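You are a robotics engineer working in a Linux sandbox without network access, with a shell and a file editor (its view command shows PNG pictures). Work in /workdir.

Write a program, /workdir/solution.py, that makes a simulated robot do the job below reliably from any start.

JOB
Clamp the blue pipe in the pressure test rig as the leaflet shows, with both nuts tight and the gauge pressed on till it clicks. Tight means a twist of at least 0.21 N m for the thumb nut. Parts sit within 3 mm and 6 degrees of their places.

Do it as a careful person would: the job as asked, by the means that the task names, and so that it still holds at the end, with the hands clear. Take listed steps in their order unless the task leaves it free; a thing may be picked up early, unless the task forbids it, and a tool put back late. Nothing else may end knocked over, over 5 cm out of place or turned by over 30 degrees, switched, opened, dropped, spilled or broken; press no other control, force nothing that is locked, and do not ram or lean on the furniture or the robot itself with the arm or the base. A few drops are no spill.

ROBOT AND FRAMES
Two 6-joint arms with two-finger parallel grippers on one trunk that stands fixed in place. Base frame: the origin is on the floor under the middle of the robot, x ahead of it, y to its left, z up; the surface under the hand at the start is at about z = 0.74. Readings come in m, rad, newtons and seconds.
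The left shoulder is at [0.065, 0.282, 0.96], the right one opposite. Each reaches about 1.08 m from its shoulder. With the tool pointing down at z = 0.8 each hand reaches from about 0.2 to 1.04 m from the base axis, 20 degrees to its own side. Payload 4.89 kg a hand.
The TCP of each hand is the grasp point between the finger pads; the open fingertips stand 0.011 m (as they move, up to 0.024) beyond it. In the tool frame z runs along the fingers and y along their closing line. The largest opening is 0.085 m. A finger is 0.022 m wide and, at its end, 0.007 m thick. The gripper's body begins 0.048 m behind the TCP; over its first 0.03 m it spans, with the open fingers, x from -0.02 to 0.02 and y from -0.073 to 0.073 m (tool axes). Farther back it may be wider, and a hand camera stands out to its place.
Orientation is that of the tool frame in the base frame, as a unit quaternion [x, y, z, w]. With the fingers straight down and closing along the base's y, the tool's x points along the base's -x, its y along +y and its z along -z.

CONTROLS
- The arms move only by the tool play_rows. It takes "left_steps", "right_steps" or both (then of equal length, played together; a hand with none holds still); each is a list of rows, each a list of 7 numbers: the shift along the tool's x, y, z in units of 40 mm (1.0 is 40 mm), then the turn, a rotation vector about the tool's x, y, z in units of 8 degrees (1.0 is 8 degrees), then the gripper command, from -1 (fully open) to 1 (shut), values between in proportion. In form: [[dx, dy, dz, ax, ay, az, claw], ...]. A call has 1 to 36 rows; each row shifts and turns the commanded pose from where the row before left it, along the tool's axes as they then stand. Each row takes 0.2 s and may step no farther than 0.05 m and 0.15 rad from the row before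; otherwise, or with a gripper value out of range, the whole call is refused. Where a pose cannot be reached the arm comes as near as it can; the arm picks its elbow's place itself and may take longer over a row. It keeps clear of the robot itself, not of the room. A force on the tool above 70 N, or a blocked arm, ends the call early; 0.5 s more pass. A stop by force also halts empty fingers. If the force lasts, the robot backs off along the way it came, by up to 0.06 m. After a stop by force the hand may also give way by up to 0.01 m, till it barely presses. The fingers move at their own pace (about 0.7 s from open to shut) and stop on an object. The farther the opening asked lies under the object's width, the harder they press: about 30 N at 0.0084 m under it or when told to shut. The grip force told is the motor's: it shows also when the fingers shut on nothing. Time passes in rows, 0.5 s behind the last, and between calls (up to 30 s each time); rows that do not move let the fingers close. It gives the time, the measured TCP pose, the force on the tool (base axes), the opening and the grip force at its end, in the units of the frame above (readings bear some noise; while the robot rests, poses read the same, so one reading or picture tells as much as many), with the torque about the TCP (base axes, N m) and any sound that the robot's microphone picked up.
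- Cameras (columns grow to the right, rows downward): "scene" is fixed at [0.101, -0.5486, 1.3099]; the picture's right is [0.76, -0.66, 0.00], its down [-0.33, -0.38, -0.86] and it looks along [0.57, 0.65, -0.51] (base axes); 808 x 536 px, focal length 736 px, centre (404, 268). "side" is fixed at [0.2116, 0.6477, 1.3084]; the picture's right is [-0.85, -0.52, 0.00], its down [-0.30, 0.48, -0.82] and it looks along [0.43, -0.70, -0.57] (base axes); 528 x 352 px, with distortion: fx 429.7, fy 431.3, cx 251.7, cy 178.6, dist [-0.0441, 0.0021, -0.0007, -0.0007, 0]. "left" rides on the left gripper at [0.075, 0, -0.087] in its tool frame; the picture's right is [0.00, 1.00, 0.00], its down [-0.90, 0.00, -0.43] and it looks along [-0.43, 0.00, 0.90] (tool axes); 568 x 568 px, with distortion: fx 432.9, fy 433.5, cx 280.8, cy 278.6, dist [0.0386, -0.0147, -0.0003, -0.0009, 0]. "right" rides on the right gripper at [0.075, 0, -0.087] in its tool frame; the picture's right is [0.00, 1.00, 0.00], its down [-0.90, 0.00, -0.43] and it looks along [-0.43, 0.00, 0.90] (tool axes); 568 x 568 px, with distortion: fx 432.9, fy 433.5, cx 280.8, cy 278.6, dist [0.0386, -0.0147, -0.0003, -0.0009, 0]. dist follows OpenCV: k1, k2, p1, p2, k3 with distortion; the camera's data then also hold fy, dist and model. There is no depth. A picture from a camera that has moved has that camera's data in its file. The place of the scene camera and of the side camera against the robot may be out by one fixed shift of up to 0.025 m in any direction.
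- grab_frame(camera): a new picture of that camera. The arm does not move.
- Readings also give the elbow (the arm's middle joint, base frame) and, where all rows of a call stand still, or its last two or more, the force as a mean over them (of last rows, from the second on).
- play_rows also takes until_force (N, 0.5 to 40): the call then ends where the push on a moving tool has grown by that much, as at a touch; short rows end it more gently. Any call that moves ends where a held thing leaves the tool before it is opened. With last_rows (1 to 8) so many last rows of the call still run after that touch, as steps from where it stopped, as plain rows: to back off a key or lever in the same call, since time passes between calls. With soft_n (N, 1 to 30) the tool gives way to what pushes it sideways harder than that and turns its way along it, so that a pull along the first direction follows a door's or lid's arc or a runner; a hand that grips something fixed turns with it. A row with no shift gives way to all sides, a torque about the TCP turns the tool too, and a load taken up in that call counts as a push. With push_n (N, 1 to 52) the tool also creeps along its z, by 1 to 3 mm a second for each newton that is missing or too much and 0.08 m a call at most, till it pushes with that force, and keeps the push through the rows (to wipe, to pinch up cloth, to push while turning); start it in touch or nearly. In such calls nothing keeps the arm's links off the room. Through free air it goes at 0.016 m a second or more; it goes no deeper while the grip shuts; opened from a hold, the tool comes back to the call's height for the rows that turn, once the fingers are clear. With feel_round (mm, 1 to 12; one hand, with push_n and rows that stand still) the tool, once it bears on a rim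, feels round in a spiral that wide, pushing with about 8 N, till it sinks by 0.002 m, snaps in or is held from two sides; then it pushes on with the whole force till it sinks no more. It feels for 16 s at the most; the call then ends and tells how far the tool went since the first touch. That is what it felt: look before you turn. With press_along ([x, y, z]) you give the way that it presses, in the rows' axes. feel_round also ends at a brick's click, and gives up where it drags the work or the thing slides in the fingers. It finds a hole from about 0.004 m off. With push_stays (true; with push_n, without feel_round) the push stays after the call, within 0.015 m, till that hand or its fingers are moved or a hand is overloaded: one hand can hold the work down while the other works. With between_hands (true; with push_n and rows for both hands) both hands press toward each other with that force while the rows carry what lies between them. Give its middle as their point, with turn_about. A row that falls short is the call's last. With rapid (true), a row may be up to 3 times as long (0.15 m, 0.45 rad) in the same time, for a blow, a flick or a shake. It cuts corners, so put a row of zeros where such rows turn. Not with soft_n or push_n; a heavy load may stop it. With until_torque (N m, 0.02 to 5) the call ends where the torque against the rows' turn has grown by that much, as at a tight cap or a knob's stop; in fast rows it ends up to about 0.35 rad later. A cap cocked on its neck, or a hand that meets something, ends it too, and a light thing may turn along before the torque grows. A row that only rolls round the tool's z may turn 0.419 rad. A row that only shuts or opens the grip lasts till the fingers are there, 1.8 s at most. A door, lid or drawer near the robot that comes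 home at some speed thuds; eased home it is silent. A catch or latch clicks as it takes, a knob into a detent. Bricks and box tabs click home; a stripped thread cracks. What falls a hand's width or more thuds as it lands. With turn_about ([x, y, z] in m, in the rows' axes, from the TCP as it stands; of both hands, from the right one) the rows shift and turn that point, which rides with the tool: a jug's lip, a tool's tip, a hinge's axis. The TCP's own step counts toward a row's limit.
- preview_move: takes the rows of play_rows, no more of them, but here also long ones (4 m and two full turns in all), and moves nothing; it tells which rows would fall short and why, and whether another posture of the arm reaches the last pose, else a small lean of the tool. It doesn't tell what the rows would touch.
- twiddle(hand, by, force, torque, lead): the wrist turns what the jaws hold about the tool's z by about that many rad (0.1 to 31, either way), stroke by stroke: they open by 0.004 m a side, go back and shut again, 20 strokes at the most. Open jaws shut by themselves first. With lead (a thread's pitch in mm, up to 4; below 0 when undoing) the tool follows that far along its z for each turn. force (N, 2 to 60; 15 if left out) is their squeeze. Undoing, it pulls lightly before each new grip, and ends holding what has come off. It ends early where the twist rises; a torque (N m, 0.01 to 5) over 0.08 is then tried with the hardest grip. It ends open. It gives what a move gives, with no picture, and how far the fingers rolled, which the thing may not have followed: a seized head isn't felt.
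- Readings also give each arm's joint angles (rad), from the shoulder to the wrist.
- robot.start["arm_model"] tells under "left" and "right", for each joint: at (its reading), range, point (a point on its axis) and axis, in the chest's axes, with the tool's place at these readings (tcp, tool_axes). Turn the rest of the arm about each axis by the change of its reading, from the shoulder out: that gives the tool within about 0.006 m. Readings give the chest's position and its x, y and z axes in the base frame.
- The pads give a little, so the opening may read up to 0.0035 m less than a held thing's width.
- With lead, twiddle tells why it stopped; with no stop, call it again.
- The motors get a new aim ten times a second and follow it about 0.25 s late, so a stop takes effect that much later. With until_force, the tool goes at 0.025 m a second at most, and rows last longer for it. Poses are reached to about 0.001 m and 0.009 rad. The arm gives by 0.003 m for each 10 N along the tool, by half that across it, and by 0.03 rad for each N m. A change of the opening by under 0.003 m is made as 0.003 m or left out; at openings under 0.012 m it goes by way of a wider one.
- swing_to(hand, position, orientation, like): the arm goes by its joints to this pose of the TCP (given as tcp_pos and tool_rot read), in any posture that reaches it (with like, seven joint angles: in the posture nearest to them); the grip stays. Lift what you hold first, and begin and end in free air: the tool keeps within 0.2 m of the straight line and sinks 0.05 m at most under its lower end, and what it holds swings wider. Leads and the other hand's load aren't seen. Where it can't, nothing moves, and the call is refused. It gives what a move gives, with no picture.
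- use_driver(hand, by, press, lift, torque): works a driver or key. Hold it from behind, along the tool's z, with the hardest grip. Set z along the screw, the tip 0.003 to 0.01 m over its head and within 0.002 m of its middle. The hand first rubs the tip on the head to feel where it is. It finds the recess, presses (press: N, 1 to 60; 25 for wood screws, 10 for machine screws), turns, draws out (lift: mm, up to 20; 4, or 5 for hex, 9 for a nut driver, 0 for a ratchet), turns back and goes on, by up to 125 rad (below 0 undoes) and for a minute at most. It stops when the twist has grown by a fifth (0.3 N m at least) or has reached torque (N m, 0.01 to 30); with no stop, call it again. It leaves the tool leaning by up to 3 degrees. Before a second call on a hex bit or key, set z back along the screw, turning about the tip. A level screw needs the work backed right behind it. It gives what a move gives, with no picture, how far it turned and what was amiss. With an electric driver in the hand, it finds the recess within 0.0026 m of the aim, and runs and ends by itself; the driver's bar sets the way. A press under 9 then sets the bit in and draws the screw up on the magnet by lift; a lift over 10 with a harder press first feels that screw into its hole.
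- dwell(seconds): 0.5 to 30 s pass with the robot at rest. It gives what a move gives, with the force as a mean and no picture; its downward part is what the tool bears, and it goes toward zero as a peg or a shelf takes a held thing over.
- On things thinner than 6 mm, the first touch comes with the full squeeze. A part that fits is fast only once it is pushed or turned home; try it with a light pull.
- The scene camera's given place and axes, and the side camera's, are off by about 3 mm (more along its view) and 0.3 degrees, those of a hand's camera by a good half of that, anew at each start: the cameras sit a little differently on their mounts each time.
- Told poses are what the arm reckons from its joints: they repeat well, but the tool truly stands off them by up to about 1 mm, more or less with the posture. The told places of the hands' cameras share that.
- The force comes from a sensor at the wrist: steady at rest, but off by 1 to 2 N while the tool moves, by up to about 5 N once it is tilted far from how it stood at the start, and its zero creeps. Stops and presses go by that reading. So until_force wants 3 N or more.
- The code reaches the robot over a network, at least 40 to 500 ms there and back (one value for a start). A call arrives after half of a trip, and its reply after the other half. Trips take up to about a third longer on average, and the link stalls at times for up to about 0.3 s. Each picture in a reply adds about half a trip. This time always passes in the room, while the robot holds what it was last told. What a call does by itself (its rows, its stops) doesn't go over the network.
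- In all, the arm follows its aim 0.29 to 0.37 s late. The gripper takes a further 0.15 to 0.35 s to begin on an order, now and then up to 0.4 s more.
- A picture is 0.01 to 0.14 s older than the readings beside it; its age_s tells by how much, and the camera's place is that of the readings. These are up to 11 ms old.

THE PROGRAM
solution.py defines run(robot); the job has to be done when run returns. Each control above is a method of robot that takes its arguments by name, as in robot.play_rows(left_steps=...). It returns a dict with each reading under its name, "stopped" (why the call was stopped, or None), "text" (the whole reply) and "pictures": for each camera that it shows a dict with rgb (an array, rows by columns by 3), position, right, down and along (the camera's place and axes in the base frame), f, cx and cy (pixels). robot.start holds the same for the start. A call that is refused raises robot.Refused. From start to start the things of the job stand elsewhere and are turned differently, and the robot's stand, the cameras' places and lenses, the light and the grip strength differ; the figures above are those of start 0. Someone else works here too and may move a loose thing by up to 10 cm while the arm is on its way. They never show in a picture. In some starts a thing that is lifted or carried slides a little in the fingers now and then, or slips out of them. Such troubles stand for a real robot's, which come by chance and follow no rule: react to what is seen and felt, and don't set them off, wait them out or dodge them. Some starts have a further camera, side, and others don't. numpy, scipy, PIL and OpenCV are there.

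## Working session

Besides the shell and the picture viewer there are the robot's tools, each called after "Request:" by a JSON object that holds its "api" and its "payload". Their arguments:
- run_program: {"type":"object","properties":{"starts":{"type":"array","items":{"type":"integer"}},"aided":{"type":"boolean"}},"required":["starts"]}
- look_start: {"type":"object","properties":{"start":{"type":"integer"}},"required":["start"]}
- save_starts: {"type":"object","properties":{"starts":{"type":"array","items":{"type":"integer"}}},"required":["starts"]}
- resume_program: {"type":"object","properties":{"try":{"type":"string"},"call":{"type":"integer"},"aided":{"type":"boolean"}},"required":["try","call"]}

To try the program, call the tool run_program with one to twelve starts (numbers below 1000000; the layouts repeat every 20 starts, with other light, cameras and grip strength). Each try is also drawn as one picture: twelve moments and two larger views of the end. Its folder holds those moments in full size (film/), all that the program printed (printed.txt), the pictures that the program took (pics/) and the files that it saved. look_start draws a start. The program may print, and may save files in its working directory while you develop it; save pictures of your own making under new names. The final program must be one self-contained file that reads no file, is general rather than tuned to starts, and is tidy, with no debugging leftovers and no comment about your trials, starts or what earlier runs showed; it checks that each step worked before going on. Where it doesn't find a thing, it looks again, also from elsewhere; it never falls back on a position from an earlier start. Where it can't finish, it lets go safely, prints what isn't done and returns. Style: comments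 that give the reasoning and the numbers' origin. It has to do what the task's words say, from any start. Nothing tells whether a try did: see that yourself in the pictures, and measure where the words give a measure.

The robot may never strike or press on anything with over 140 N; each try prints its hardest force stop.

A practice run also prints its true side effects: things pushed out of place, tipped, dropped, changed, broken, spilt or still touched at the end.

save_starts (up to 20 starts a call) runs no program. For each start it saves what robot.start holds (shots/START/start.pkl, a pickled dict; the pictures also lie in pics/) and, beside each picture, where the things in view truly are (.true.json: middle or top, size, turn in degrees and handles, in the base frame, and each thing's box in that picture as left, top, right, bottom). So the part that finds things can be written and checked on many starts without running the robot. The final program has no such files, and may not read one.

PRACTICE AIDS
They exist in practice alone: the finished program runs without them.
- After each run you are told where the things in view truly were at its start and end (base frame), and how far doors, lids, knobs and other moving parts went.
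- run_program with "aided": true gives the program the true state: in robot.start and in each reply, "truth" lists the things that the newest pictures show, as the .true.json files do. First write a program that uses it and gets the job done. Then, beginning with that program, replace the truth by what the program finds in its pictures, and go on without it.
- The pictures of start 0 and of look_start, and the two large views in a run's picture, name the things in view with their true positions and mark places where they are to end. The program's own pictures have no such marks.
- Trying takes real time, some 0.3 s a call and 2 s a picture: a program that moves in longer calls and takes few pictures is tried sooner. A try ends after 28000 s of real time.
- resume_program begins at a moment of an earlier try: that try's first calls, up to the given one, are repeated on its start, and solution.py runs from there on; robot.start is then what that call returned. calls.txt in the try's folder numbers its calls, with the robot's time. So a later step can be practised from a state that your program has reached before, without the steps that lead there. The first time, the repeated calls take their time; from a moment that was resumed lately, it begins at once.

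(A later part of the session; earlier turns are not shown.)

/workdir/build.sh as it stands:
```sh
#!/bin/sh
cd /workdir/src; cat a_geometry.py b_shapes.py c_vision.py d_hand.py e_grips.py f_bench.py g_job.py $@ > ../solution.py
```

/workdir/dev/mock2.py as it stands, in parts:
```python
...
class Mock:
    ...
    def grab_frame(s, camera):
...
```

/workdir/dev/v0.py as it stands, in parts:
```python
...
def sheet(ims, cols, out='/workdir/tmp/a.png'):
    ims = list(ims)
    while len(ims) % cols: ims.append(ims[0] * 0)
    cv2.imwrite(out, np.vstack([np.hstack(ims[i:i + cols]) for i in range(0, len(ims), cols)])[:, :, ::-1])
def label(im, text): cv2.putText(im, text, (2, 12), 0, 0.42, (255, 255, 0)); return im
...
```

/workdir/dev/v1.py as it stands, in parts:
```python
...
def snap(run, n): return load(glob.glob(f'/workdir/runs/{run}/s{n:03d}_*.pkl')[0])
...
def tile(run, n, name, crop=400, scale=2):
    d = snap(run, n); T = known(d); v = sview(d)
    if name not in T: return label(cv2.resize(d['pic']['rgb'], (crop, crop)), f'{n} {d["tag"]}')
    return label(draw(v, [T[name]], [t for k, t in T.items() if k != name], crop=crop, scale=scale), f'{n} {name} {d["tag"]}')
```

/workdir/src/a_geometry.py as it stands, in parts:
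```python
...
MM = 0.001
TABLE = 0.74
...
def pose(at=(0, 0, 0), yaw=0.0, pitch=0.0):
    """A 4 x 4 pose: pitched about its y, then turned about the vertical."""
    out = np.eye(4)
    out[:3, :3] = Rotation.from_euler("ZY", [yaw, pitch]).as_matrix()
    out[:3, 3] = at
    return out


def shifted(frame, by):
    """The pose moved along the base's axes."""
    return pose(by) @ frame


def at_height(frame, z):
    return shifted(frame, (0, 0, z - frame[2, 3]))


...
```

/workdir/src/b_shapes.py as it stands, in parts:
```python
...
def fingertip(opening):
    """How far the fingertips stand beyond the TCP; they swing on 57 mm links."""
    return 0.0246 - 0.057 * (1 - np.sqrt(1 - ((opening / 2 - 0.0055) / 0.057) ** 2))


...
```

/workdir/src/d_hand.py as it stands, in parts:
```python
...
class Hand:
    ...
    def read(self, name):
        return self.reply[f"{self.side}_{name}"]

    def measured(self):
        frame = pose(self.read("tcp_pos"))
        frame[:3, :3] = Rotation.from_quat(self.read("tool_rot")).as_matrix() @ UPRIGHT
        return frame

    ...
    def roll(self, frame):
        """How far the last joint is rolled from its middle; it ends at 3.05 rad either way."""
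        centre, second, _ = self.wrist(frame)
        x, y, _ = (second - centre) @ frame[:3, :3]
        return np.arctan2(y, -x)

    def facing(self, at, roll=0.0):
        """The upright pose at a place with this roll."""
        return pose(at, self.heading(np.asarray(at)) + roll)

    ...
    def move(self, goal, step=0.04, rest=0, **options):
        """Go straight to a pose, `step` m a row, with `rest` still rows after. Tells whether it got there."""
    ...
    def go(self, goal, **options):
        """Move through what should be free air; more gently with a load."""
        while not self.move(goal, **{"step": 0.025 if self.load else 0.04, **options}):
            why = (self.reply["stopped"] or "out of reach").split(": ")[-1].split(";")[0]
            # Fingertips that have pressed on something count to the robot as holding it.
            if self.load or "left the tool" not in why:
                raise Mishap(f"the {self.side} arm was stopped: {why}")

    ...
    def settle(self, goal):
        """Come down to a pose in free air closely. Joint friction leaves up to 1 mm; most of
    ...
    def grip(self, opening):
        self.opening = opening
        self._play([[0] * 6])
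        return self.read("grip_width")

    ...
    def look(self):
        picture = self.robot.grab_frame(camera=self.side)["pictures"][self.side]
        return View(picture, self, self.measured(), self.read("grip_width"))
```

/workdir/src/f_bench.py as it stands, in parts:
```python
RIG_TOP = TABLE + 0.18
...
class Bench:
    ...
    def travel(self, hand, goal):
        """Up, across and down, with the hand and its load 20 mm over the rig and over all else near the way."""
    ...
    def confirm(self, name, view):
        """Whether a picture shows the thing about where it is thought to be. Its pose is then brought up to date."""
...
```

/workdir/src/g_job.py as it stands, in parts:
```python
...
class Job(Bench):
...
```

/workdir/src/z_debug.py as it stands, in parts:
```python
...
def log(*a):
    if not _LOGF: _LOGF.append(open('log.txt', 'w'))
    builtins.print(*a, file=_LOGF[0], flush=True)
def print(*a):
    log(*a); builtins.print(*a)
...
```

```bash
cd /workdir; cat dev/lg.py; cat dev/v1.py; ls runs/021_start41/*.pkl; tail -n 60 runs/021_start41/log.txt | cut -c1-230
```

```text
"""python3 dev/lg.py RUN FROM_PATTERN [N] [truth name]: compact log with the truth at each picture"""
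import sys, re, pickle, glob
run, pat = sys.argv[1], sys.argv[2]; N = int(sys.argv[3]); nm = sys.argv[4] if len(sys.argv) > 4 else None; mode = sys.argv[5] if len(sys.argv) > 5 else ''
L = open(f'/workdir/runs/{run}/log.txt').read().split('\n'); i = next(k for k, l in enumerate(L) if re.search(pat, l)); c = 0
for l in L[i:]:
    if '<travel' in l and 'stopped' not in l or (mode == 'q' and l.startswith('      #') and 'stopped' not in l): continue
    m = re.match(r'   picture (\d+)', l)
    if m and nm:
        d = pickle.load(open(glob.glob(f'/workdir/runs/{run}/s{int(m[1]):03d}_*')[0], 'rb'))
        l += ' ' + ' '.join(f"{t['centre']} t{t['tilt']}" for t in d['truth'] or [] if nm in t['name'])
    l = re.sub(r'stopped in row (\d+) \(\w+ hand\): ', r'STOP\1 ', l).replace('the force on the tool changed by as much as was asked', 'force').split('; the commanded')[0]
    print(re.sub(r' +', ' ', l)[:190]); c += 1
    if c >= N: break
exec(open('/workdir/dev/v0.py').read())
def snap(run, n): return load(glob.glob(f'/workdir/runs/{run}/s{n:03d}_*.pkl')[0])
def sview(d):
    h = H(); h.mount = d['mount']; return View(d['pic'], h, d['frame'], d['opening'])
def known(d):
    T = {k: Thing(*v) for k, v in d['things'].items()}
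    if 'base' in T: T.update({k: Thing(v[0], T['base'].frame @ v[1]) for k, v in d['fitted'].items()})
    if d['load']: T['load'] = Thing(d['load'][0], d['frame'] @ d['load'][1])
    return T
def tile(run, n, name, crop=400, scale=2):
    d = snap(run, n); T = known(d); v = sview(d)
    if name not in T: return label(cv2.resize(d['pic']['rgb'], (crop, crop)), f'{n} {d["tag"]}')
    return label(draw(v, [T[name]], [t for k, t in T.items() if k != name], crop=crop, scale=scale), f'{n} {name} {d["tag"]}')
runs/021_start41/s000_look_down-survey.pkl
runs/021_start41/s001_look_down-survey.pkl
runs/021_start41/s002_look_down-survey.pkl
runs/021_start41/s003_survey-persist.pkl
runs/021_start41/s004_look_down-survey.pkl
runs/021_start41/s005_look_down-survey.pkl
runs/021_start41/s006_look_down-survey.pkl
runs/021_start41/s007_survey-persist.pkl
runs/021_start41/s008_look_down-use.pkl
runs/021_start41/s009_look_down-use.pkl
runs/021_start41/s010_look_down-use.pkl
runs/021_start41/s011_look_down-locate.pkl
runs/021_start41/s012_check-pick.pkl
runs/021_start41/s013_check-pick.pkl
runs/021_start41/s014_look_down-locate.pkl
runs/021_start41/s015_look_down-locate.pkl
runs/021_start41/s016_look_down-locate.pkl
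runs/021_start41/s017_look_down-locate.pkl
runs/021_start41/s018_check-pick.pkl
runs/021_start41/s019_check-pick.pkl
runs/021_start41/s020_check_load-put_on.pkl
runs/021_start41/s021_check_load-put_on.pkl
runs/021_start41/s022_look_down-locate.pkl
runs/021_start41/s023_look_down-locate.pkl
runs/021_start41/s024_look_down-locate.pkl
  CONFIRM ring False q 0.01 [0.7954 0.164  0.74  ] yaw -0 tilt 0.0 [0. 0. 0.]
      #44   69.8 l move<go<travel [0.7957 0.1642 0.9793] yaw 71 tilt 0.2 F [-1.4, -0.3, -0.6] Tz -0.01 w 0.0852 0.2
   picture 16 look_down-locate
  CONFIRM ring False q 0.01 [0.7954 0.164  0.74  ] yaw -0 tilt 0.0 [0. 0. 0.]
      #46   75.1 l move<go<travel [0.7955 0.1641 0.9794] yaw -90 tilt 0.1 F [-0.9, -0.7, -0.4] Tz 0.0 w 0.0852 0.1
   picture 17 look_down-locate
  CONFIRM ring False q 0.01 [0.7954 0.164  0.74  ] yaw -0 tilt 0.0 [0. 0. 0.]
  FIND ring q 0.90 [0.8339 0.1438 0.74  ] yaw 20 tilt 0.0 1s
PLAN ring left direct True thing tilt 0 hand [0.8376 0.1653 0.7684] yaw -10 tilt 0.0 pitch -0 opening 0.022 room 0.046 bonus 0.016
      #48   78.0 l grip<pick<handle [0.7955 0.1642 0.9795] yaw -90 tilt 0.1 F [-0.4, -0.9, -0.6] Tz 0.0 w 0.0225 0.1
      #49   80.8 l move<go<travel [0.8377 0.1653 0.9645] yaw -10 tilt 0.2 F [-1.3, -0.9, -0.1] Tz 0.0 w 0.0225 0.0
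      #50   82.5 l move<go<travel [0.8377 0.1658 0.8001] yaw -10 tilt 0.2 F [-1.0, -0.1, 0.3] Tz 0.01 w 0.0225 0.2
   picture 18 check-pick
  CONFIRM ring True q 0.95 [0.8338 0.1443 0.74  ] yaw -10 tilt 0.0 [-0.1  0.5  0. ]
      #52   83.7 l move<go<pick [0.8377 0.1659 0.7877] yaw -10 tilt 0.2 F [-0.8, -0.9, -0.2] Tz 0.01 w 0.0225 0.0
      #53   85.3 l move<pick<handle [0.8379 0.1657 0.7683] yaw -10 tilt 0.3 F [-0.7, 0.2, -0.5] Tz 0.02 w 0.0225 0.1
   picture 19 check-pick
  CONFIRM ring True q 0.95 [0.8336 0.1445 0.74  ] yaw -11 tilt 0.0 [-0.2  0.1  0. ]
      #55   86.9 l grip<pick<handle [0.8379 0.1656 0.7685] yaw -10 tilt 0.6 F [-0.3, -0.4, -0.3] Tz 0.01 w 0.0087 42.0
      #56   87.8 l move<go<pick [0.8374 0.1658 0.7881] yaw -10 tilt 0.5 F [-0.2, 0.1, -1.0] Tz 0.0 w 0.0087 41.7
      #57   90.2 l move<go<travel [0.8368 0.1658 0.9686] yaw -10 tilt 0.5 F [-0.9, -0.4, -0.7] Tz -0.01 w 0.0087 41.7
      #58   92.3 l move<go<travel [0.6869 0.1357 0.9738] yaw 22 tilt 0.3 F [-0.1, -0.1, -0.9] Tz 0.0 w 0.0087 41.4
   picture 20 check_load-put_on
  HELD ring q 0.90 was 0.55 [ 1.  -0.9 -0.6] -0.0
  SIGHT ring q 0.94 [0.1 0.1 0. ] [0.6672 0.1039 0.758 ] yaw -163 tilt 0.0
      #60   93.8 l move<go<put_on [0.6593 0.1237 0.973 ] yaw 22 tilt 0.3 F [-0.4, -0.1, -0.6] Tz 0.0 w 0.0087 41.7
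      #61  100.2 l move<go<put_on [0.6595 0.1237 0.8362] yaw 22 tilt 0.3 F [-0.2, -0.6, -0.1] Tz 0.01 w 0.0087 41.6
   picture 21 check_load-put_on
  HELD ring q 0.85 was 0.45 [ 0.2 -0.9  0.3] 0.0
      #63  101.4 l move<go<settle [0.6598 0.1236 0.8235] yaw 22 tilt 0.3 F [-0.2, -0.2, 0.0] Tz 0.01 w 0.0087 42.8
      #64  102.3 l move<go<settle [0.6593 0.125  0.8217] yaw 22 tilt 0.3 F [-1.1, -0.7, 0.3] Tz 0.01 w 0.0087 41.4
      #65  103.3 l move<go<settle [0.66   0.1245 0.8184] yaw 22 tilt 0.3 F [-0.7, -0.3, 0.6] Tz 0.01 w 0.0087 42.1
      #66  104.6 l force<lower<put_on [0.6601 0.1245 0.8186] yaw 22 tilt 0.3 F [-0.8, -0.7, 0.1] Tz 0.02 w 0.0087 41.8
      #67  106.7 l move<lower<put_on [0.6596 0.1245 0.8107] yaw 22 tilt 0.5 F [-1.6, 0.8, 0.7] Tz 0.0 w 0.0087 41.7 stopped in row 7 (left hand): the force on the tool changed by as much as was asked; the commanded pose now li
  LOWER ring left 0.3
      #68  108.1 l grip<release<put_on [0.6597 0.1244 0.8107] yaw 22 tilt 0.5 F [0.3, -0.4, -0.4] Tz 0.0 w 0.0225 0.0
      #69  109.6 l move<go<travel [0.6601 0.1243 0.9649] yaw 22 tilt 0.3 F [-0.5, -0.2, -1.2] Tz -0.01 w 0.0225 0.2
      #70  111.4 l move<go<travel [0.6684 0.104  0.9702] yaw 57 tilt 0.1 F [-1.0, -0.2, -0.3] Tz 0.0 w 0.0225 0.0
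      #71  112.7 l grip<press_ring<handle [0.6682 0.104  0.9704] yaw 57 tilt 0.1 F [-0.7, -0.2, -0.3] Tz -0.01 w 0.0444 0.0
      #72  114.8 l move<go<press_ring [0.6661 0.104  0.8297] yaw 57 tilt 0.1 F [-0.8, 0.7, 0.9] Tz 0.01 w 0.0444 0.0
      #73  117.6 l move<press_ring<handle [0.6654 0.1051 0.8082] yaw 57 tilt 0.3 F [-7.9, 5.0, 5.7] Tz 0.02 w 0.0432 6.8 stopped in row 10 (left hand): the force on the tool changed by as much as was asked; the commanded pose now 
      #74  119.1 l move<go<travel [0.6667 0.1038 0.9646] yaw 57 tilt 0.1 F [-1.0, 0.1, -1.2] Tz -0.01 w 0.0441 0.1
      #75  121.8 l move<go<travel [0.6661 0.1036 0.9701] yaw -23 tilt 0.1 F [-1.3, 0.2, -0.6] Tz -0.01 w 0.0441 0.0
      #76  122.8 l grip<press_ring<handle [0.6661 0.1036 0.97  ] yaw -23 tilt 0.1 F [-1.2, -0.1, -0.9] Tz 0.0 w 0.0441 0.1
      #77  124.9 l move<go<press_ring [0.6677 0.1043 0.8309] yaw -23 tilt 0.1 F [-1.2, -0.7, -0.4] Tz 0.01 w 0.0441 0.1
      #78  127.8 l move<press_ring<handle [0.6684 0.1052 0.8081] yaw -23 tilt 0.0 F [0.5, 1.3, 1.4] Tz 0.01 w 0.0444 1.7 stopped in row 11 (left hand): the force on the tool changed by as much as was asked; the commanded pose now 
      #79  129.3 l move<go<travel [0.6673 0.1041 0.965 ] yaw -23 tilt 0.1 F [-1.0, -0.5, -1.0] Tz 0.0 w 0.0441 0.1
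      #80  130.3 l move<go<travel [0.667  0.1039 0.9804] yaw -16 tilt 0.0 F [-0.5, -0.1, -0.5] Tz 0.0 w 0.0441 0.1
      #81  131.8 l grip<look_down<locate [0.667  0.1039 0.9804] yaw -16 tilt 0.0 F [-0.2, 0.1, -0.5] Tz 0.0 w 0.0852 0.1
   picture 22 look_down-locate
  CONFIRM ring False q 0.12 [0.6672 0.1039 0.758 ] yaw 22 tilt 0.0 [0. 0. 0.]
      #83  134.8 l move<go<travel [0.6671 0.1038 0.9796] yaw 64 tilt 0.1 F [-0.5, -0.8, 0.3] Tz 0.0 w 0.0852 0.0
   picture 23 look_down-locate
  CONFIRM ring False q 0.17 [0.6672 0.1039 0.758 ] yaw 22 tilt 0.0 [0. 0. 0.]
      #85  140.0 l move<go<travel [0.6672 0.1036 0.9799] yaw -97 tilt 0.3 F [-0.8, -0.4, -0.1] Tz 0.0 w 0.0852 0.0
   picture 24 look_down-locate
  CONFIRM ring True q 0.51 [0.6664 0.0971 0.758 ] yaw 23 tilt 0.0 [-0.8 -6.8  0. ]
Stopped: the ring lies where no hand can take it. Not done: fit the ring, fit the pipe, fit the plug, fit the bar, fit the nut 1, fit the nut 2, tighten the nuts, press the gauge on.
      #87  149.0 l move<go<travel [0.4505 0.5207 1.0793] yaw -0 tilt 0.4 F [-0.8, -0.2, -0.3] Tz -0.01 w 0.0852 0.1
turns cpu 16
```

```bash
cd /workdir; cat dev/v0.py; python3 - <<'E'
exec(open('/workdir/dev/v1.py').read())
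R='021_start41'
for n in (20,21,22,23,24):
    d=snap(R,n); print(n,[ (t['centre'],t['tilt']) for t in d['truth'] if 'ring' in t['name']])
sheet([tile(R,n,'ring' if n>21 else 'load',400,2) for n in (21,22,23,24)],2)
E
```

```text
import sys, pickle, glob, time, numpy as np, cv2
np.set_printoptions(precision=2, suppress=True, linewidth=200)
for f in ['a_geometry', 'b_shapes', 'c_vision']:
    exec(compile(open(f'/workdir/src/{f}.py').read(), f, 'exec'))
NAMES = {'pipe test base': 'base', 'seal ring': 'ring', 'water pipe': 'pipe', 'end plug': 'plug', 'clamp bar': 'bar', 'thumb nut': 'nut',
         'pressure gauge': 'gauge', 'gauge holder': 'holder', 'leaflet': 'leaflet', 'pellet jar': 'jar', 'retain box': 'box'}
def load(f): return pickle.load(open(f, 'rb'))
def truths(d):
    return [(NAMES[t['name']], pose(t['centre'][:2] + [t['foot_top_z'][0]], np.radians(t['yaw'])), t) for t in d['truth'] if t['name'] in NAMES]
NOMINAL = np.eye(4); NOMINAL[:3, :3] = np.c_[(0, 1, 0), (.9026, 0, .4305), (.4305, 0, -.9026)]; NOMINAL[:3, 3] = (-.075, 0, .087)
NOMINAL[:3, :3] = Rotation.from_matrix(NOMINAL[:3, :3]).as_matrix()
class H:
    def __init__(s): s.mount = NOMINAL.copy()
def told(p):
    C = np.eye(4); C[:3, :3] = Rotation.from_matrix(np.c_[p['right'], p['down'], p['along']]).as_matrix(); C[:3, 3] = p['position']; return C
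def view(d, hand, use_told=False):
    frame = told(d['pic']) @ np.linalg.inv(NOMINAL) if use_told else d['frame']
    return View(d['pic'], hand, frame, d['last'][d['side'] + '_grip_width'])
def files(s, pat='*', run='015'): return sorted(glob.glob(f'/workdir/runs/{run}_start{s}/s[0-9]*_{pat}.pkl'))
def draw(v, things, others=(), span=3, scale=2, crop=None, gamma=.7):
    im = (255 * np.clip(v.rgb / 1.5, 0, 1) ** gamma).astype('uint8')
    im = cv2.resize(im, None, fx=scale, fy=scale, interpolation=cv2.INTER_CUBIC); P = []
    for t in things:
        local, n, found, sure = v.edges(t, [o for o in list(others) + list(things) if o is not t], span)
        px = v.project(carry(t.frame, local))[0]; P.append(px)
        for a, b, s in zip(px, found, sure):
            ok = s > .3 and np.linalg.norm(a - b) < 1.5
            cv2.circle(im, tuple(np.round(((a + .5) * scale - .5) * 16).astype(int)), 16, (0, 255, 0) if ok else (255, 0, 255), -1, cv2.LINE_AA, 4)
    if crop:
        c = v.project(carry(things[0].frame, np.array([0, 0, things[0].solids[-1].high / 2])))[0] * scale
        im = cv2.getRectSubPix(im, (crop, crop), tuple(map(float, c)))
    return im
def sheet(ims, cols, out='/workdir/tmp/a.png'):
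    ims = list(ims)
    while len(ims) % cols: ims.append(ims[0] * 0)
    cv2.imwrite(out, np.vstack([np.hstack(ims[i:i + cols]) for i in range(0, len(ims), cols)])[:, :, ::-1])
def label(im, text): cv2.putText(im, text, (2, 12), 0, 0.42, (255, 255, 0)); return im
def calibrated(s, run='015'):
    """Hands with mounts fitted on the pads and the rig; the rig's pose by hand."""
    hands, bases = {}, {}
    rigs = [load(f) for f in files(s, 'rig', run)]
    for side in ('left', 'right'):
        h = hands[side] = H()
        for d in [d for d in map(load, files(s, 'survey', run)[:6]) if d['side'] == side][:1]:
            v = view(d, h); v.fingers = [Solid(ANY, 24, 60, (20, 30), (0, sg * 60)) for sg in (-1, 1)]
            fit(Thing('pads', v.frame), [v], [], FIXED, (24, 12, 6, 3, 3), freedom((2, 2, 2)))
        ds = [d for d in rigs if d['side'] == side][:3]
        if ds:
            things = [Thing(k_, F) for k_, F, t in truths(ds[0]) if k_ in SHAPES]
            base = [t for t in things if t.kind == 'base'][0]; others = [t for t in things if t is not base]
            h.before = h.mount.copy(); h.views = [view(d, h) for d in ds]; h.others = others; h.true = base
            bases[side] = fit(base, h.views, others, spans=(8, 4, 3, 3), mounting=freedom((.05, .05, .05), (.2, .2, .2)))
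    return hands, bases
20 [([0.695, 0.115, 0.95], 179)]
21 [([0.668, 0.103, 0.813], 179)]
22 [([0.668, 0.102, 0.782], 160)]
23 [([0.668, 0.102, 0.782], 160)]
24 [([0.668, 0.102, 0.782], 160)]
```

View /workdir/tmp/a.png

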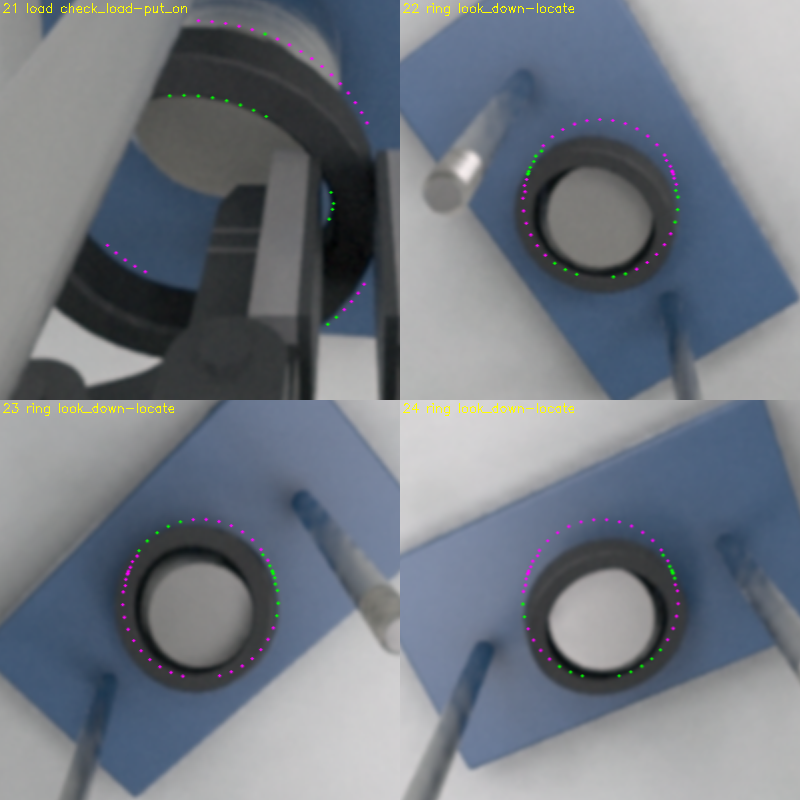

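```bash
cd /workdir; python3 - <<'E'
import glob,re
for R in sorted(glob.glob('runs/0[12][0-9]_start*')):
    try: L=open(R+'/log.txt').read()
    except: continue
    if R[5:8]<'016': continue
    seat=re.findall(r'SIGHT ring q \S+ \[.*?\] \[(.*?)\]',L)
    if not seat: continue
    s=[float(x) for x in seat[-1].split()]
    out=[]
    for m in re.finditer(r'move<press_ring<handle \[(.*?)\] yaw (\S+) tilt \S+ F \[(.*?)\] Tz \S+ w (\S+) (\S+)',L):
        p=[float(x) for x in m[1].split()]
        out.append(f'({1000*(p[0]-s[0]):.1f},{1000*(p[1]-s[1]):.1f},{1000*(p[2]-.7622):.1f}) F[{m[3]}] w{m[4]}')
    low=re.findall(r'LOWER ring left (\S+)',L)
    held=re.findall(r'HELD ring q (\S+) was (\S+) \[(.*?)\]',L)[-1]
    print(R[5:],low,held[2],*out)
E
```

```text
017_start0 ['2.0']  0.  -0.1  1.5 (0.3,-0.3,27.3) F[-1.8, 1.8, 8.1] w0.0444 (0.0,-0.2,27.6) F[-0.1, 1.5, 7.9] w0.0444
017_start2 ['0.6']  0.8 -0.  -1.9 (0.4,-0.6,27.5) F[-0.8, -0.6, 7.9] w0.0445 (0.0,-0.7,27.5) F[-0.8, 0.5, 1.0] w0.0439
019_start20 ['-0.7']  2.4 -0.2 -3.6 (-0.1,-1.0,27.2) F[-2.5, 0.9, 7.3] w0.0444 (0.2,-0.9,27.0) F[-1.8, 0.6, 5.5] w0.044
019_start21 ['-0.0']  1.7 -0.2 -2.5 (1.1,-0.5,27.6) F[-1.1, -0.2, 6.5] w0.0444 (0.4,-0.4,27.5) F[-2.5, 0.8, 8.4] w0.0444
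019_start23 ['1.1'] -1.  -0.1  1.2 (-0.4,-0.4,47.0) F[0.0, -0.1, -0.4] w0.0437 (-0.3,0.1,28.1) F[-1.9, 1.2, 7.2] w0.044
019_start24 ['0.0'] -0.5 -0.1  1.5 (0.0,0.1,27.4) F[-1.8, 1.0, 7.2] w0.044 (0.7,-0.1,27.4) F[-1.3, 1.1, 6.9] w0.0444
019_start25 ['-1.7']  1.9 -0.4 -1.3 (0.7,0.0,27.2) F[-2.2, 0.3, 6.7] w0.044 (0.2,-0.2,27.2) F[-1.5, 0.2, 8.0] w0.044
019_start26 ['4.7', '4.7', '6.6', '3.1', '6.8', '2.0']  0.2 -0.1  3.6
019_start27 ['-0.5']  0.1  0.1 -0.5 (0.3,-0.7,27.4) F[-0.8, 1.0, 8.0] w0.0443 (0.1,-0.6,27.6) F[-2.3, 0.7, 7.7] w0.0443
019_start28 ['11.8', '0.5'] -2.2 -0.5  2.4 (0.8,-0.4,50.2) F[-0.7, 0.2, 3.1] w0.0448 (1.0,-1.5,49.0) F[-0.6, -1.5, 3.4] w0.0451
020_start21 ['0.2']  0.6 -0.2 -1.  (0.3,-0.2,46.4) F[-0.5, -0.2, -0.1] w0.0439 (0.4,-0.5,27.3) F[-2.0, 0.5, 6.9] w0.0444
020_start26 ['-0.7'] -0.9 -0.2  1.7 (0.9,0.3,27.6) F[-0.1, 0.3, 1.0] w0.044 (1.3,-0.5,27.5) F[-0.7, -0.5, 8.8] w0.0445
020_start28 ['0.2']  0.2  0.2 -1.6 (0.4,-0.4,27.8) F[-1.7, 0.7, 9.0] w0.0443 (1.0,-0.4,27.9) F[-1.7, -0.4, 8.2] w0.0443
020_start29 ['-0.8']  0.6  0.2 -2.  (0.4,-0.6,27.2) F[-1.1, -0.3, 7.3] w0.044 (0.1,-0.8,27.1) F[-0.7, -0.3, 8.3] w0.044
020_start30 ['-0.4']  1.2 -0.4 -0.8 (-0.3,0.0,27.3) F[-1.6, -0.8, 5.9] w0.044 (0.1,0.1,27.1) F[-1.7, -1.2, 7.0] w0.044
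020_start31 ['-0.4']  0.3 -0.2 -0.4 (-0.3,-0.3,27.4) F[-0.7, -1.3, 8.4] w0.0443 (-0.3,-0.3,27.8) F[0.8, 0.1, 1.1] w0.0441
020_start32 ['-2.8'] -0.1  0.4  1.5 (0.3,0.1,27.8) F[-1.1, -0.5, 7.9] w0.0445 (0.1,-0.4,28.2) F[-1.4, -1.4, 8.9] w0.0439
020_start33 ['0.4']  0.3  0.1 -1.  (0.0,0.3,27.7) F[-1.8, -1.2, 6.9] w0.0437 (0.0,0.7,27.7) F[-2.1, -1.1, 8.6] w0.044
021_start34 ['1.1']  0.7 -0.4 -0.6 (0.5,0.2,28.5) F[-1.6, 0.7, 7.9] w0.044 (-0.2,0.2,28.0) F[-1.7, 0.5, 8.5] w0.0444
021_start35 ['0.6']  1.3 -0.4 -1.2 (0.1,-0.1,27.5) F[-1.5, 0.7, 7.3] w0.0443 (0.3,0.7,27.6) F[-2.1, 3.3, 7.8] w0.0443
021_start36 ['0.5']  0.2 -0.4  0.6 (0.5,-0.5,27.9) F[-1.8, -0.8, 8.4] w0.0444 (0.3,-0.5,27.8) F[0.2, 0.5, 6.6] w0.0439
021_start37 ['0.5'] -0.2 -0.6  0.3 (0.2,-0.4,27.9) F[-1.5, 1.0, 6.1] w0.0441 (0.2,0.0,27.9) F[-1.9, 1.7, 7.6] w0.0441
021_start38 ['-0.4']  0.3 -0.2 -1.  (0.0,0.1,27.3) F[-2.0, -0.1, 7.1] w0.0444 (0.2,0.5,27.3) F[-1.9, -0.8, 4.9] w0.0439
021_start39 ['0.6']  1.   0.1 -0.1 (0.8,-0.2,28.3) F[-2.9, -2.4, 7.9] w0.044 (0.5,-0.7,28.0) F[-1.6, -1.3, 7.4] w0.044
021_start40 ['-5.8'] -0.7  0.2  2.2 (0.1,-0.4,27.3) F[-0.8, 0.4, 5.7] w0.0445 (0.6,-1.0,27.2) F[-1.3, 0.5, 5.5] w0.0445
021_start41 ['0.3']  0.2 -0.9  0.3 (-1.8,1.2,46.0) F[-7.9, 5.0, 5.7] w0.0432 (1.2,1.3,45.9) F[0.5, 1.3, 1.4] w0.0444
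021_start42 ['-0.4']  0.2 -0.7 -0.3 (0.2,0.3,27.2) F[-1.2, 1.4, 6.2] w0.0448 (0.7,0.2,27.2) F[-1.6, 1.5, 8.1] w0.0448
021_start43 ['-0.5']  0.7 -0.1 -1.9 (0.2,0.3,27.1) F[-0.2, 0.4, 6.4] w0.0445 (-0.2,0.9,26.8) F[-0.9, 0.4, 5.2] w0.0441
021_start44 ['0.1']  0.8 -0.  -1.1 (0.4,-0.1,27.4) F[-1.8, 0.7, 7.4] w0.0443 (0.6,0.0,27.4) F[-0.1, -0.6, 6.7] w0.044
021_start45 ['-0.3']  0.8 -0.4 -1.  (0.5,0.0,27.3) F[-1.9, 0.5, 8.9] w0.0444 (-0.1,0.3,27.2) F[-1.5, 0.2, 8.5] w0.0444
```

```bash
cd /workdir; cat dev/mkresume.py; cat dev/p0.py; cat src/z_state.py | cut -c1-250; sed -n 60,75p runs/021_start41/calls.txt | cut -c1-150; python3 dev/lg.py 019_start28 'LOWER ring' 40 ring q
```

```text
"""python3 dev/mkresume.py RUN SNAP FIRST_STEP LAST_STEP [extra.py] -> debug solution that starts from the state of that snapshot"""
import sys, pickle, glob, subprocess, numpy as np
run, n, a, b = sys.argv[1], int(sys.argv[2]), int(sys.argv[3]), int(sys.argv[4])
fs = sorted(glob.glob(f'/workdir/runs/{run}/s[0-9]*.pkl')); d = pickle.load(open([f for f in fs if f.split('/')[-1].startswith(f's{n:03d}_')][0], 'rb'))
mounts, base = {}, {}
for f in fs[:n + 1]:
    e = pickle.load(open(f, 'rb')); mounts[e['side']] = (e['mount'].tolist(), mounts.get(e['side'], (0, 0))[1] + ('use' in e['tag']))
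L = lambda T: {k: (v[0], v[1].tolist()) for k, v in T.items()}
open('/workdir/src/z_state.py', 'w').write(f'''
_STATE = {dict(things=L(d['things']), fitted=L(d['fitted']), mounts=mounts, side=d['side'])!r}
_jinit = Job.__init__
def _resume(job, robot):
    robot.start.setdefault("chest position", [0, 0, .96])
    robot.start.setdefault("arm_model", dict(left=dict(point=[[.06, .42, 0]]), right=dict(point=[[.06, -.42, 0]])))
    _jinit(job, robot)
    job.things = {{k: Thing(v[0], np.array(v[1])) for k, v in _STATE['things'].items()}}
    job.fitted = {{k: Thing(v[0], np.array(v[1])) for k, v in _STATE['fitted'].items()}}
    for h in job.hands:
        h.mount = np.array(_STATE['mounts'][h.side][0]); h.calibrated = _STATE['mounts'][h.side][1] >= 3
        if h.side == _STATE['side']: job.active = h
Job.__init__ = _resume
_steps = Job.steps
Job.steps = lambda job: list(_steps(job))[{a}:{b} + 1]
''')
subprocess.run(['/workdir/build.sh', 'z_debug.py', 'z_state.py'] + sys.argv[5:])
print(list(d['things']), list(d['fitted']), d['side'], {k: v[1] for k, v in mounts.items()})
import sys, pickle, glob, numpy as np
exec(compile(open('/workdir/solution.py').read().split('# ---- development only')[0], 'solution.py', 'exec'))
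class R: start = pickle.load(open('/workdir/shots/0/start.pkl', 'rb'))
def job_from(f):
    d = pickle.load(open(f, 'rb')); j = Job(R)
    j.things = {k: Thing(*v) for k, v in d['things'].items()}; j.fitted = {k: Thing(*v) for k, v in d['fitted'].items()}
    return j, d

_STATE = {'things': {'base': ('base', [[-0.9395910592610796, -0.342299052520808, 0.0, 0.5445684068226325], [0.34229905252080794, -0.9395910592610793, 0.0, 0.09738619845228944], [0.0, 0.0, 0.9999999999999999, 0.74], [0.0, 0.0, 0.0, 1.0]]), 'leaflet': 
_jinit = Job.__init__
def _resume(job, robot):
    robot.start.setdefault("chest position", [0, 0, .96])
    robot.start.setdefault("arm_model", dict(left=dict(point=[[.06, .42, 0]]), right=dict(point=[[.06, -.42, 0]])))
    _jinit(job, robot)
    job.things = {k: Thing(v[0], np.array(v[1])) for k, v in _STATE['things'].items()}
    job.fitted = {k: Thing(v[0], np.array(v[1])) for k, v in _STATE['fitted'].items()}
    for h in job.hands:
        h.mount = np.array(_STATE['mounts'][h.side][0]); h.calibrated = _STATE['mounts'][h.side][1] >= 3
        if h.side == _STATE['side']: job.active = h
Job.__init__ = _resume
_steps = Job.steps
Job.steps = lambda job: list(_steps(job))[6:8 + 1]
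60 93.8 s play_rows
61 100.2 s play_rows
62 100.3 s grab_frame
63 101.4 s play_rows
64 102.3 s play_rows
65 103.3 s play_rows
66 104.6 s play_rows
67 106.7 s play_rows
68 108.1 s play_rows
69 109.6 s play_rows
70 111.4 s play_rows
71 112.7 s play_rows
72 114.8 s play_rows
73 117.6 s play_rows
74 119.1 s play_rows
75 121.8 s play_rows
 LOWER ring left 11.8
 picture 23 check_load-put_on [0.683, 0.125, 0.802] t12
 HELD ring q 0.80 was 0.28 [-2.2 -0.5 2.4] 9.9
 SLID ring [-2.2 -0.5 2.4] 9.9
 #64 116.7 l move<put_on<handle [0.7079 0.1199 0.811 ] yaw -93 tilt 6.1 F [0.5, -1.2, 2.2] Tz 0.0 w 0.0089 30.5 the left tool went since the first touch: [0.0032, 0.0022, -0.0139] STOP4 it s
 #66 119.5 l move<lower<put_on [0.7079 0.1199 0.811 ] yaw -93 tilt 6.3 F [-0.2, -0.8, 1.7] Tz 0.0 w 0.0089 30.9 STOP3 force
 LOWER ring left 0.5
 #72 130.9 l move<press_ring<handle [0.6839 0.1227 0.8124] yaw -59 tilt 0.1 F [-0.7, 0.2, 3.1] Tz -0.05 w 0.0448 0.8 STOP10 force
 #77 142.1 l move<press_ring<handle [0.6841 0.1216 0.8112] yaw 41 tilt 0.5 F [-0.6, -1.5, 3.4] Tz -0.04 w 0.0451 1.2 STOP11 force
 picture 24 look_down-locate [0.668, 0.064, 0.969] t1
 CONFIRM ring False q 0.00 [0.6831 0.1231 0.758 ] yaw -94 tilt 0.0 [0. 0. 0.]
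 picture 25 look_down-locate [0.686, 0.078, 0.775] t28
 CONFIRM ring False q 0.02 [0.6831 0.1231 0.758 ] yaw -94 tilt 0.0 [0. 0. 0.]
 picture 26 look_down-locate [0.686, 0.078, 0.775] t28
 CONFIRM ring False q 0.03 [0.6831 0.1231 0.758 ] yaw -94 tilt 0.0 [0. 0. 0.]
 FIND ring q 0.42 [ 0.7751 -0.0076 0.7869] yaw 86 tilt 80.4 2s
 picture 27 look_down-locate [0.686, 0.078, 0.775] t28
 picture 28 look_down-locate [0.686, 0.078, 0.775] t28
 picture 29 look_down-locate [0.686, 0.078, 0.775] t28
 FIND ring q 0.40 [0.6857 0.0807 0.7697] yaw -46 tilt 27.3 2s
 picture 30 look_down-locate [0.686, 0.078, 0.775] t28
 picture 31 look_down-locate [0.686, 0.078, 0.775] t28
 picture 32 look_down-locate [0.686, 0.078, 0.775] t28
 FIND ring q 0.52 [0.6862 0.0801 0.7704] yaw -138 tilt 27.3 2s
Stopped: the ring lies where no hand can take it. Not done: fit the ring, fit the pipe, fit the plug, fit the bar, fit the nut 1, fit the nut 2, tighten the nuts, press the gauge on.
turns cpu 19
```

```bash
cd /workdir; cat > src/z_exp.py <<'E'

def tr(job, hand, what='ring'):
    r = hand.robot.grab_frame(camera=hand.side)
    s = job.seat('ring')
    for t in r['truth']:
        if what in t['name']: print('TRUE', t['centre'], 'rel', (np.linalg.inv(s) @ np.r_[t['centre'], 1])[:3].round(4) * 1000, 'tilt', t['tilt'], {k: v for k, v in t.items() if k in ('foot_top_z', 'axis', 'up')})
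def run(robot):
    job = Job(robot); hand = job.hands[0]
    print([ (k, v) for t in robot.start['truth'] if 'ring' in t['name'] for k, v in t.items()])
    tr(job, hand)
    hand.go(shifted(hand.aim, (0, 0, 0.03)), step=0.01); tr(job, hand)
    job.travel(hand, at_height(hand.aim, 0.97)); tr(job, hand)
    for turn in np.radians([40, -40, 40]):
        opening = 0.046
        top = job.seat("ring", 28) @ pose((0, 0, fingertip(opening)), turn)
        top = min(top, top @ pose(yaw=np.pi), key=lambda frame: abs(hand.roll(frame)))
        job.travel(hand, at_height(top, RIG_TOP + 0.05))
        hand.grip(opening)
        hand.go(shifted(top, (0, 0, 0.045)), step=0.02)
        hand.settle(shifted(top, (0, 0, 0.032)))
        for k in range(3):
            hand.move(at_height(hand.aim, top[2, 3] - 0.004), step=0.003, until_force=8)
            print('PRESS', ((hand.measured() - top)[:3, 3] / MM).round(1), hand.read('force'), hand.read('grip_width')); tr(job, hand)
            if hand.measured()[2, 3] - top[2, 3] < 0.002: break
    job.travel(hand, at_height(hand.aim, 0.97)); tr(job, hand)
E
python3 dev/mkresume.py 021_start41 21 1 1 z_exp.py
```

```text
['base', 'leaflet', 'bar', 'pipe', 'gauge', 'holder', 'plug', 'nut 1', 'nut 2'] [] left {'left': 3, 'right': 0}
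```

Request:
{"api": "resume_program", "payload": {"try": "021_start41", "call": 68, "aided": true}}

```text
start 41: the program ran to its end; ended at 160 s after 47 calls; force stops 0; side effects: none; picture: runs/022_start41/film.png
truly, at the start (base frame, m): pipe test base middle [0.667, 0.104, 0.83], turned -163.0 degrees; seal ring middle [0.918, 0.224, 0.745], turned -131.0 degrees; water pipe middle [0.646, -0.111, 0.795], turned -4.0 degrees; end plug middle [0.856, 0.027, 0.766], turned 98.0 degrees; clamp bar middle [0.767, -0.101, 0.746], turned 103.0 degrees; thumb nut middle [0.839, -0.155, 0.747], turned 160.0 degrees; thumb nut middle [0.909, -0.07, 0.747], turned -72.0 degrees; pressure gauge middle [0.718, -0.236, 0.765], turned -157.0 degrees; gauge holder middle [0.86, -0.36, 0.751], turned -90.0 degrees
truly, at the end (base frame, m): pipe test base middle [0.667, 0.104, 0.83], turned -163.0 degrees; seal ring middle [0.668, 0.102, 0.782], turned 173.0 degrees; water pipe middle [0.646, -0.111, 0.795], turned -4.0 degrees; end plug middle [0.856, 0.027, 0.766], turned 98.0 degrees; clamp bar middle [0.767, -0.101, 0.746], turned 103.0 degrees; thumb nut middle [0.839, -0.155, 0.747], turned 160.0 degrees; thumb nut middle [0.909, -0.07, 0.747], turned -72.0 degrees; pressure gauge middle [0.718, -0.236, 0.765], turned -157.0 degrees
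[('name', 'seal ring'), ('centre', [0.668, 0.102, 0.782]), ('size', [0.054, 0.054, 0.01]), ('yaw', 174.0), ('tilt', 160), ('foot_top_z', [0.764, 0.8])]
TRUE [0.668, 0.102, 0.782] rel [-0.2  2.1 24. ] tilt 160 {'foot_top_z': [0.764, 0.8]}
TRUE [0.668, 0.102, 0.782] rel [-0.2  2.1 24. ] tilt 160 {'foot_top_z': [0.764, 0.8]}
TRUE [0.668, 0.102, 0.782] rel [-0.2  2.1 24. ] tilt 160 {'foot_top_z': [0.764, 0.8]}
PRESS [-0.9  1.3 17.8] [-4.0, 2.1, 1.3] 0.0447
TRUE [0.668, 0.102, 0.782] rel [-0.2  2.1 24. ] tilt 161 {'foot_top_z': [0.765, 0.799]}
PRESS [-1.1  1.6 16.7] [-4.2, 2.0, 1.5] 0.0447
TRUE [0.668, 0.102, 0.782] rel [-0.2  2.1 24. ] tilt 161 {'foot_top_z': [0.765, 0.799]}
PRESS [-1.   1.6 15.9] [-4.7, 2.8, 2.0] 0.0453
TRUE [0.668, 0.102, 0.782] rel [-0.2  2.1 24. ] tilt 163 {'foot_top_z': [0.766, 0.798]}
PRESS [ 0.1  1.  21.4] [0.0, 1.7, -1.0] 0.0447
TRUE [0.668, 0.102, 0.782] rel [-0.2  2.1 24. ] tilt 160 {'foot_top_z': [0.764, 0.799]}
PRESS [ 0.6  0.8 19.2] [1.2, 2.3, -0.8] 0.0447
TRUE [0.668, 0.102, 0.782] rel [-0.2  2.1 24. ] tilt 160 {'foot_top_z': [0.764, 0.8]}
PRESS [ 0.7  0.6 18.4] [0.8, 2.6, 0.4] 0.0447
TRUE [0.668, 0.102, 0.782] rel [-0.2  2.1 24. ] tilt 159 {'foot_top_z': [0.764, 0.8]}
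PRESS [-1.1  0.8 19.5] [-2.7, 0.7, 0.3] 0.0447
TRUE [0.668, 0.102, 0.782] rel [-0.2  2.1 24. ] tilt 160 {'foot_top_z': [0.764, 0.8]}
PRESS [-1.   0.8 19. ] [-3.2, 1.9, -0.3] 0.0447
TRUE [0.668, 0.102, 0.782] rel [-0.2  2.1 24. ] tilt 159 {'foot_top_z': [0.764, 0.8]}
PRESS [-1.1  0.8 17.9] [-4.8, 1.2, 1.2] 0.0447
TRUE [0.668, 0.102, 0.782] rel [-0.2  2.1 24. ] tilt 159 {'foot_top_z': [0.764, 0.8]}
TRUE [0.668, 0.102, 0.782] rel [-0.2  2.1 24. ] tilt 159 {'foot_top_z': [0.764, 0.8]}
```

```bash
cd /workdir; cat > src/z_exp.py <<'E'

def tr(job, hand, what='ring'):
    r = hand.robot.grab_frame(camera=hand.side)
    s = job.seat('ring')
    for t in r['truth']:
        if what in t['name']: print('   TRUE', t['centre'], 'rel', (np.linalg.inv(s) @ np.r_[t['centre'], 1])[:3].round(4) * 1000, 'tilt', t['tilt'], t['size'])
def run(robot):
    job = Job(robot); hand = job.hands[0]
    ring = job.things['ring']
    g = hand.facing(ring.frame[:3, 3] + (0, 0, 0.0225))
    hand.grip(0.07); job.travel(hand, shifted(g, (0, 0, 0.04))); job.confirm('ring', hand.look()); ring = job.things['ring']
    g = hand.facing(ring.frame[:3, 3] + (0, 0, 0.0225)); hand.go(g, step=0.005); hand.look()
    for w in (52, 50, 48, 44, 36):
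        hand.grip(0.062); print('ASK', w, hand.grip(w * MM), hand.read('finger_force')); hand.look()
    hand.grip(0.062); hand.grip(0.051)
    hand.move(shifted(g, (0, 0, 0.03))); tr(job, hand)
    top = job.seat('ring', 205) @ pose((0, 0, 0.0225), np.radians(40))
    top = min(top, top @ pose(yaw=np.pi), key=lambda frame: abs(hand.roll(frame)))
    hand.move(at_height(hand.aim, top[2, 3]), step=0.025); hand.move(top, step=0.025); tr(job, hand)
    hand.move(shifted(top, (0, 0, -0.14)), step=0.02); hand.settle(shifted(top, (0, 0, -0.154))); hand.look(); tr(job, hand)
    for k in range(9):
        hand.move(shifted(hand.aim, (0, 0, -0.0035)), step=0.002, rest=2)
        print('DOWN', round((hand.measured()[2, 3] - TABLE - 0.0225) / MM, 1), hand.read('force'), hand.read('grip_width'), hand.read('finger_force')); tr(job, hand)
    hand.grip(0.062); tr(job, hand)
    job.travel(hand, at_height(hand.aim, 0.97)); tr(job, hand)
E
python3 dev/mkresume.py 021_start41 18 1 1 z_exp.py
```

```text
['base', 'leaflet', 'bar', 'pipe', 'gauge', 'holder', 'plug', 'nut 1', 'nut 2', 'ring'] [] left {'left': 3, 'right': 0}
```

Request:
{"api": "resume_program", "payload": {"try": "021_start41", "call": 49, "aided": true}}

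```text
start 41: the program ran to its end; ended at 139 s after 57 calls; force stops 0; side effects: none; picture: runs/023_start41/film.png
truly, at the start (base frame, m): pipe test base middle [0.667, 0.104, 0.83], turned -163.0 degrees; seal ring middle [0.918, 0.224, 0.745], turned -131.0 degrees; water pipe middle [0.646, -0.111, 0.795], turned -4.0 degrees; end plug middle [0.856, 0.027, 0.766], turned 98.0 degrees; clamp bar middle [0.767, -0.101, 0.746], turned 103.0 degrees; thumb nut middle [0.839, -0.155, 0.747], turned 160.0 degrees; thumb nut middle [0.909, -0.07, 0.747], turned -72.0 degrees; pressure gauge middle [0.718, -0.236, 0.765], turned -157.0 degrees; gauge holder middle [0.86, -0.36, 0.751], turned -90.0 degrees
truly, at the end (base frame, m): pipe test base middle [0.667, 0.104, 0.83], turned -163.0 degrees; seal ring middle [0.833, 0.145, 0.745], turned 140.0 degrees; water pipe middle [0.646, -0.111, 0.795], turned -4.0 degrees; end plug middle [0.856, 0.027, 0.766], turned 98.0 degrees; clamp bar middle [0.767, -0.101, 0.746], turned 103.0 degrees; thumb nut middle [0.839, -0.155, 0.747], turned 160.0 degrees; thumb nut middle [0.909, -0.07, 0.747], turned -72.0 degrees; pressure gauge middle [0.718, -0.236, 0.765], turned -157.0 degrees
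ASK 52 0.0531 1.4
ASK 50 0.0504 1.2
ASK 48 0.0483 1.1
ASK 44 0.0447 1.9
ASK 36 0.0372 3.9
   TRUE [0.833, 0.145, 0.77] rel [-170.7    9.2   12. ] tilt 180 [0.054, 0.054, 0.01]
   TRUE [0.833, 0.145, 0.745] rel [-170.7    9.2  -13. ] tilt 180 [0.054, 0.054, 0.01]
   TRUE [0.833, 0.145, 0.745] rel [-170.7    9.2  -13. ] tilt 180 [0.054, 0.054, 0.01]
DOWN 46.8 [-0.6, -0.1, 0.4] 0.0507 0.0
   TRUE [0.833, 0.145, 0.745] rel [-170.7    9.2  -13. ] tilt 180 [0.054, 0.054, 0.01]
DOWN 43.7 [-0.7, -0.4, 0.1] 0.0507 0.1
   TRUE [0.833, 0.145, 0.745] rel [-170.7    9.2  -13. ] tilt 180 [0.054, 0.054, 0.01]
DOWN 40.6 [-0.8, 0.2, -0.7] 0.0507 0.0
   TRUE [0.833, 0.145, 0.745] rel [-170.7    9.2  -13. ] tilt 180 [0.054, 0.054, 0.01]
DOWN 36.6 [-1.0, -0.3, -0.3] 0.0507 0.0
   TRUE [0.833, 0.145, 0.745] rel [-170.7    9.2  -13. ] tilt 180 [0.054, 0.054, 0.01]
DOWN 33.5 [-1.1, 0.2, 0.3] 0.0507 0.1
   TRUE [0.833, 0.145, 0.745] rel [-170.7    9.2  -13. ] tilt 180 [0.054, 0.054, 0.01]
DOWN 29.6 [-0.9, -0.4, -0.1] 0.0507 0.1
   TRUE [0.833, 0.145, 0.745] rel [-170.7    9.2  -13. ] tilt 180 [0.054, 0.054, 0.01]
DOWN 26.6 [-1.0, 0.0, 0.0] 0.0507 0.0
   TRUE [0.833, 0.145, 0.745] rel [-170.7    9.2  -13. ] tilt 180 [0.054, 0.054, 0.01]
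DOWN 22.6 [-0.7, -0.8, -0.5] 0.0507 0.0
   TRUE [0.833, 0.145, 0.745] rel [-170.7    9.2  -13. ] tilt 180 [0.054, 0.054, 0.01]
DOWN 19.4 [-0.8, 0.0, 0.4] 0.0507 0.2
   TRUE [0.833, 0.145, 0.745] rel [-170.7    9.2  -13. ] tilt 180 [0.054, 0.054, 0.01]
   TRUE [0.833, 0.145, 0.745] rel [-170.7    9.2  -13. ] tilt 180 [0.054, 0.054, 0.01]
   TRUE [0.833, 0.145, 0.745] rel [-170.7    9.2  -13. ] tilt 180 [0.054, 0.054, 0.01]
```

```bash
cd /workdir; ls runs/023_start41/*.pkl; python3 - <<'E'
exec(open('/workdir/dev/v1.py').read())
R='023_start41'
sheet([label(cv2.resize(snap(R,n)['pic']['rgb'][140:460,120:440],(330,330)),str(n)) for n in (1,5,6)],3)
E
```

```text
runs/023_start41/s000_run.pkl
runs/023_start41/s001_run.pkl
runs/023_start41/s002_run.pkl
runs/023_start41/s003_run.pkl
runs/023_start41/s004_run.pkl
runs/023_start41/s005_run.pkl
runs/023_start41/s006_run.pkl
runs/023_start41/s007_run.pkl
```

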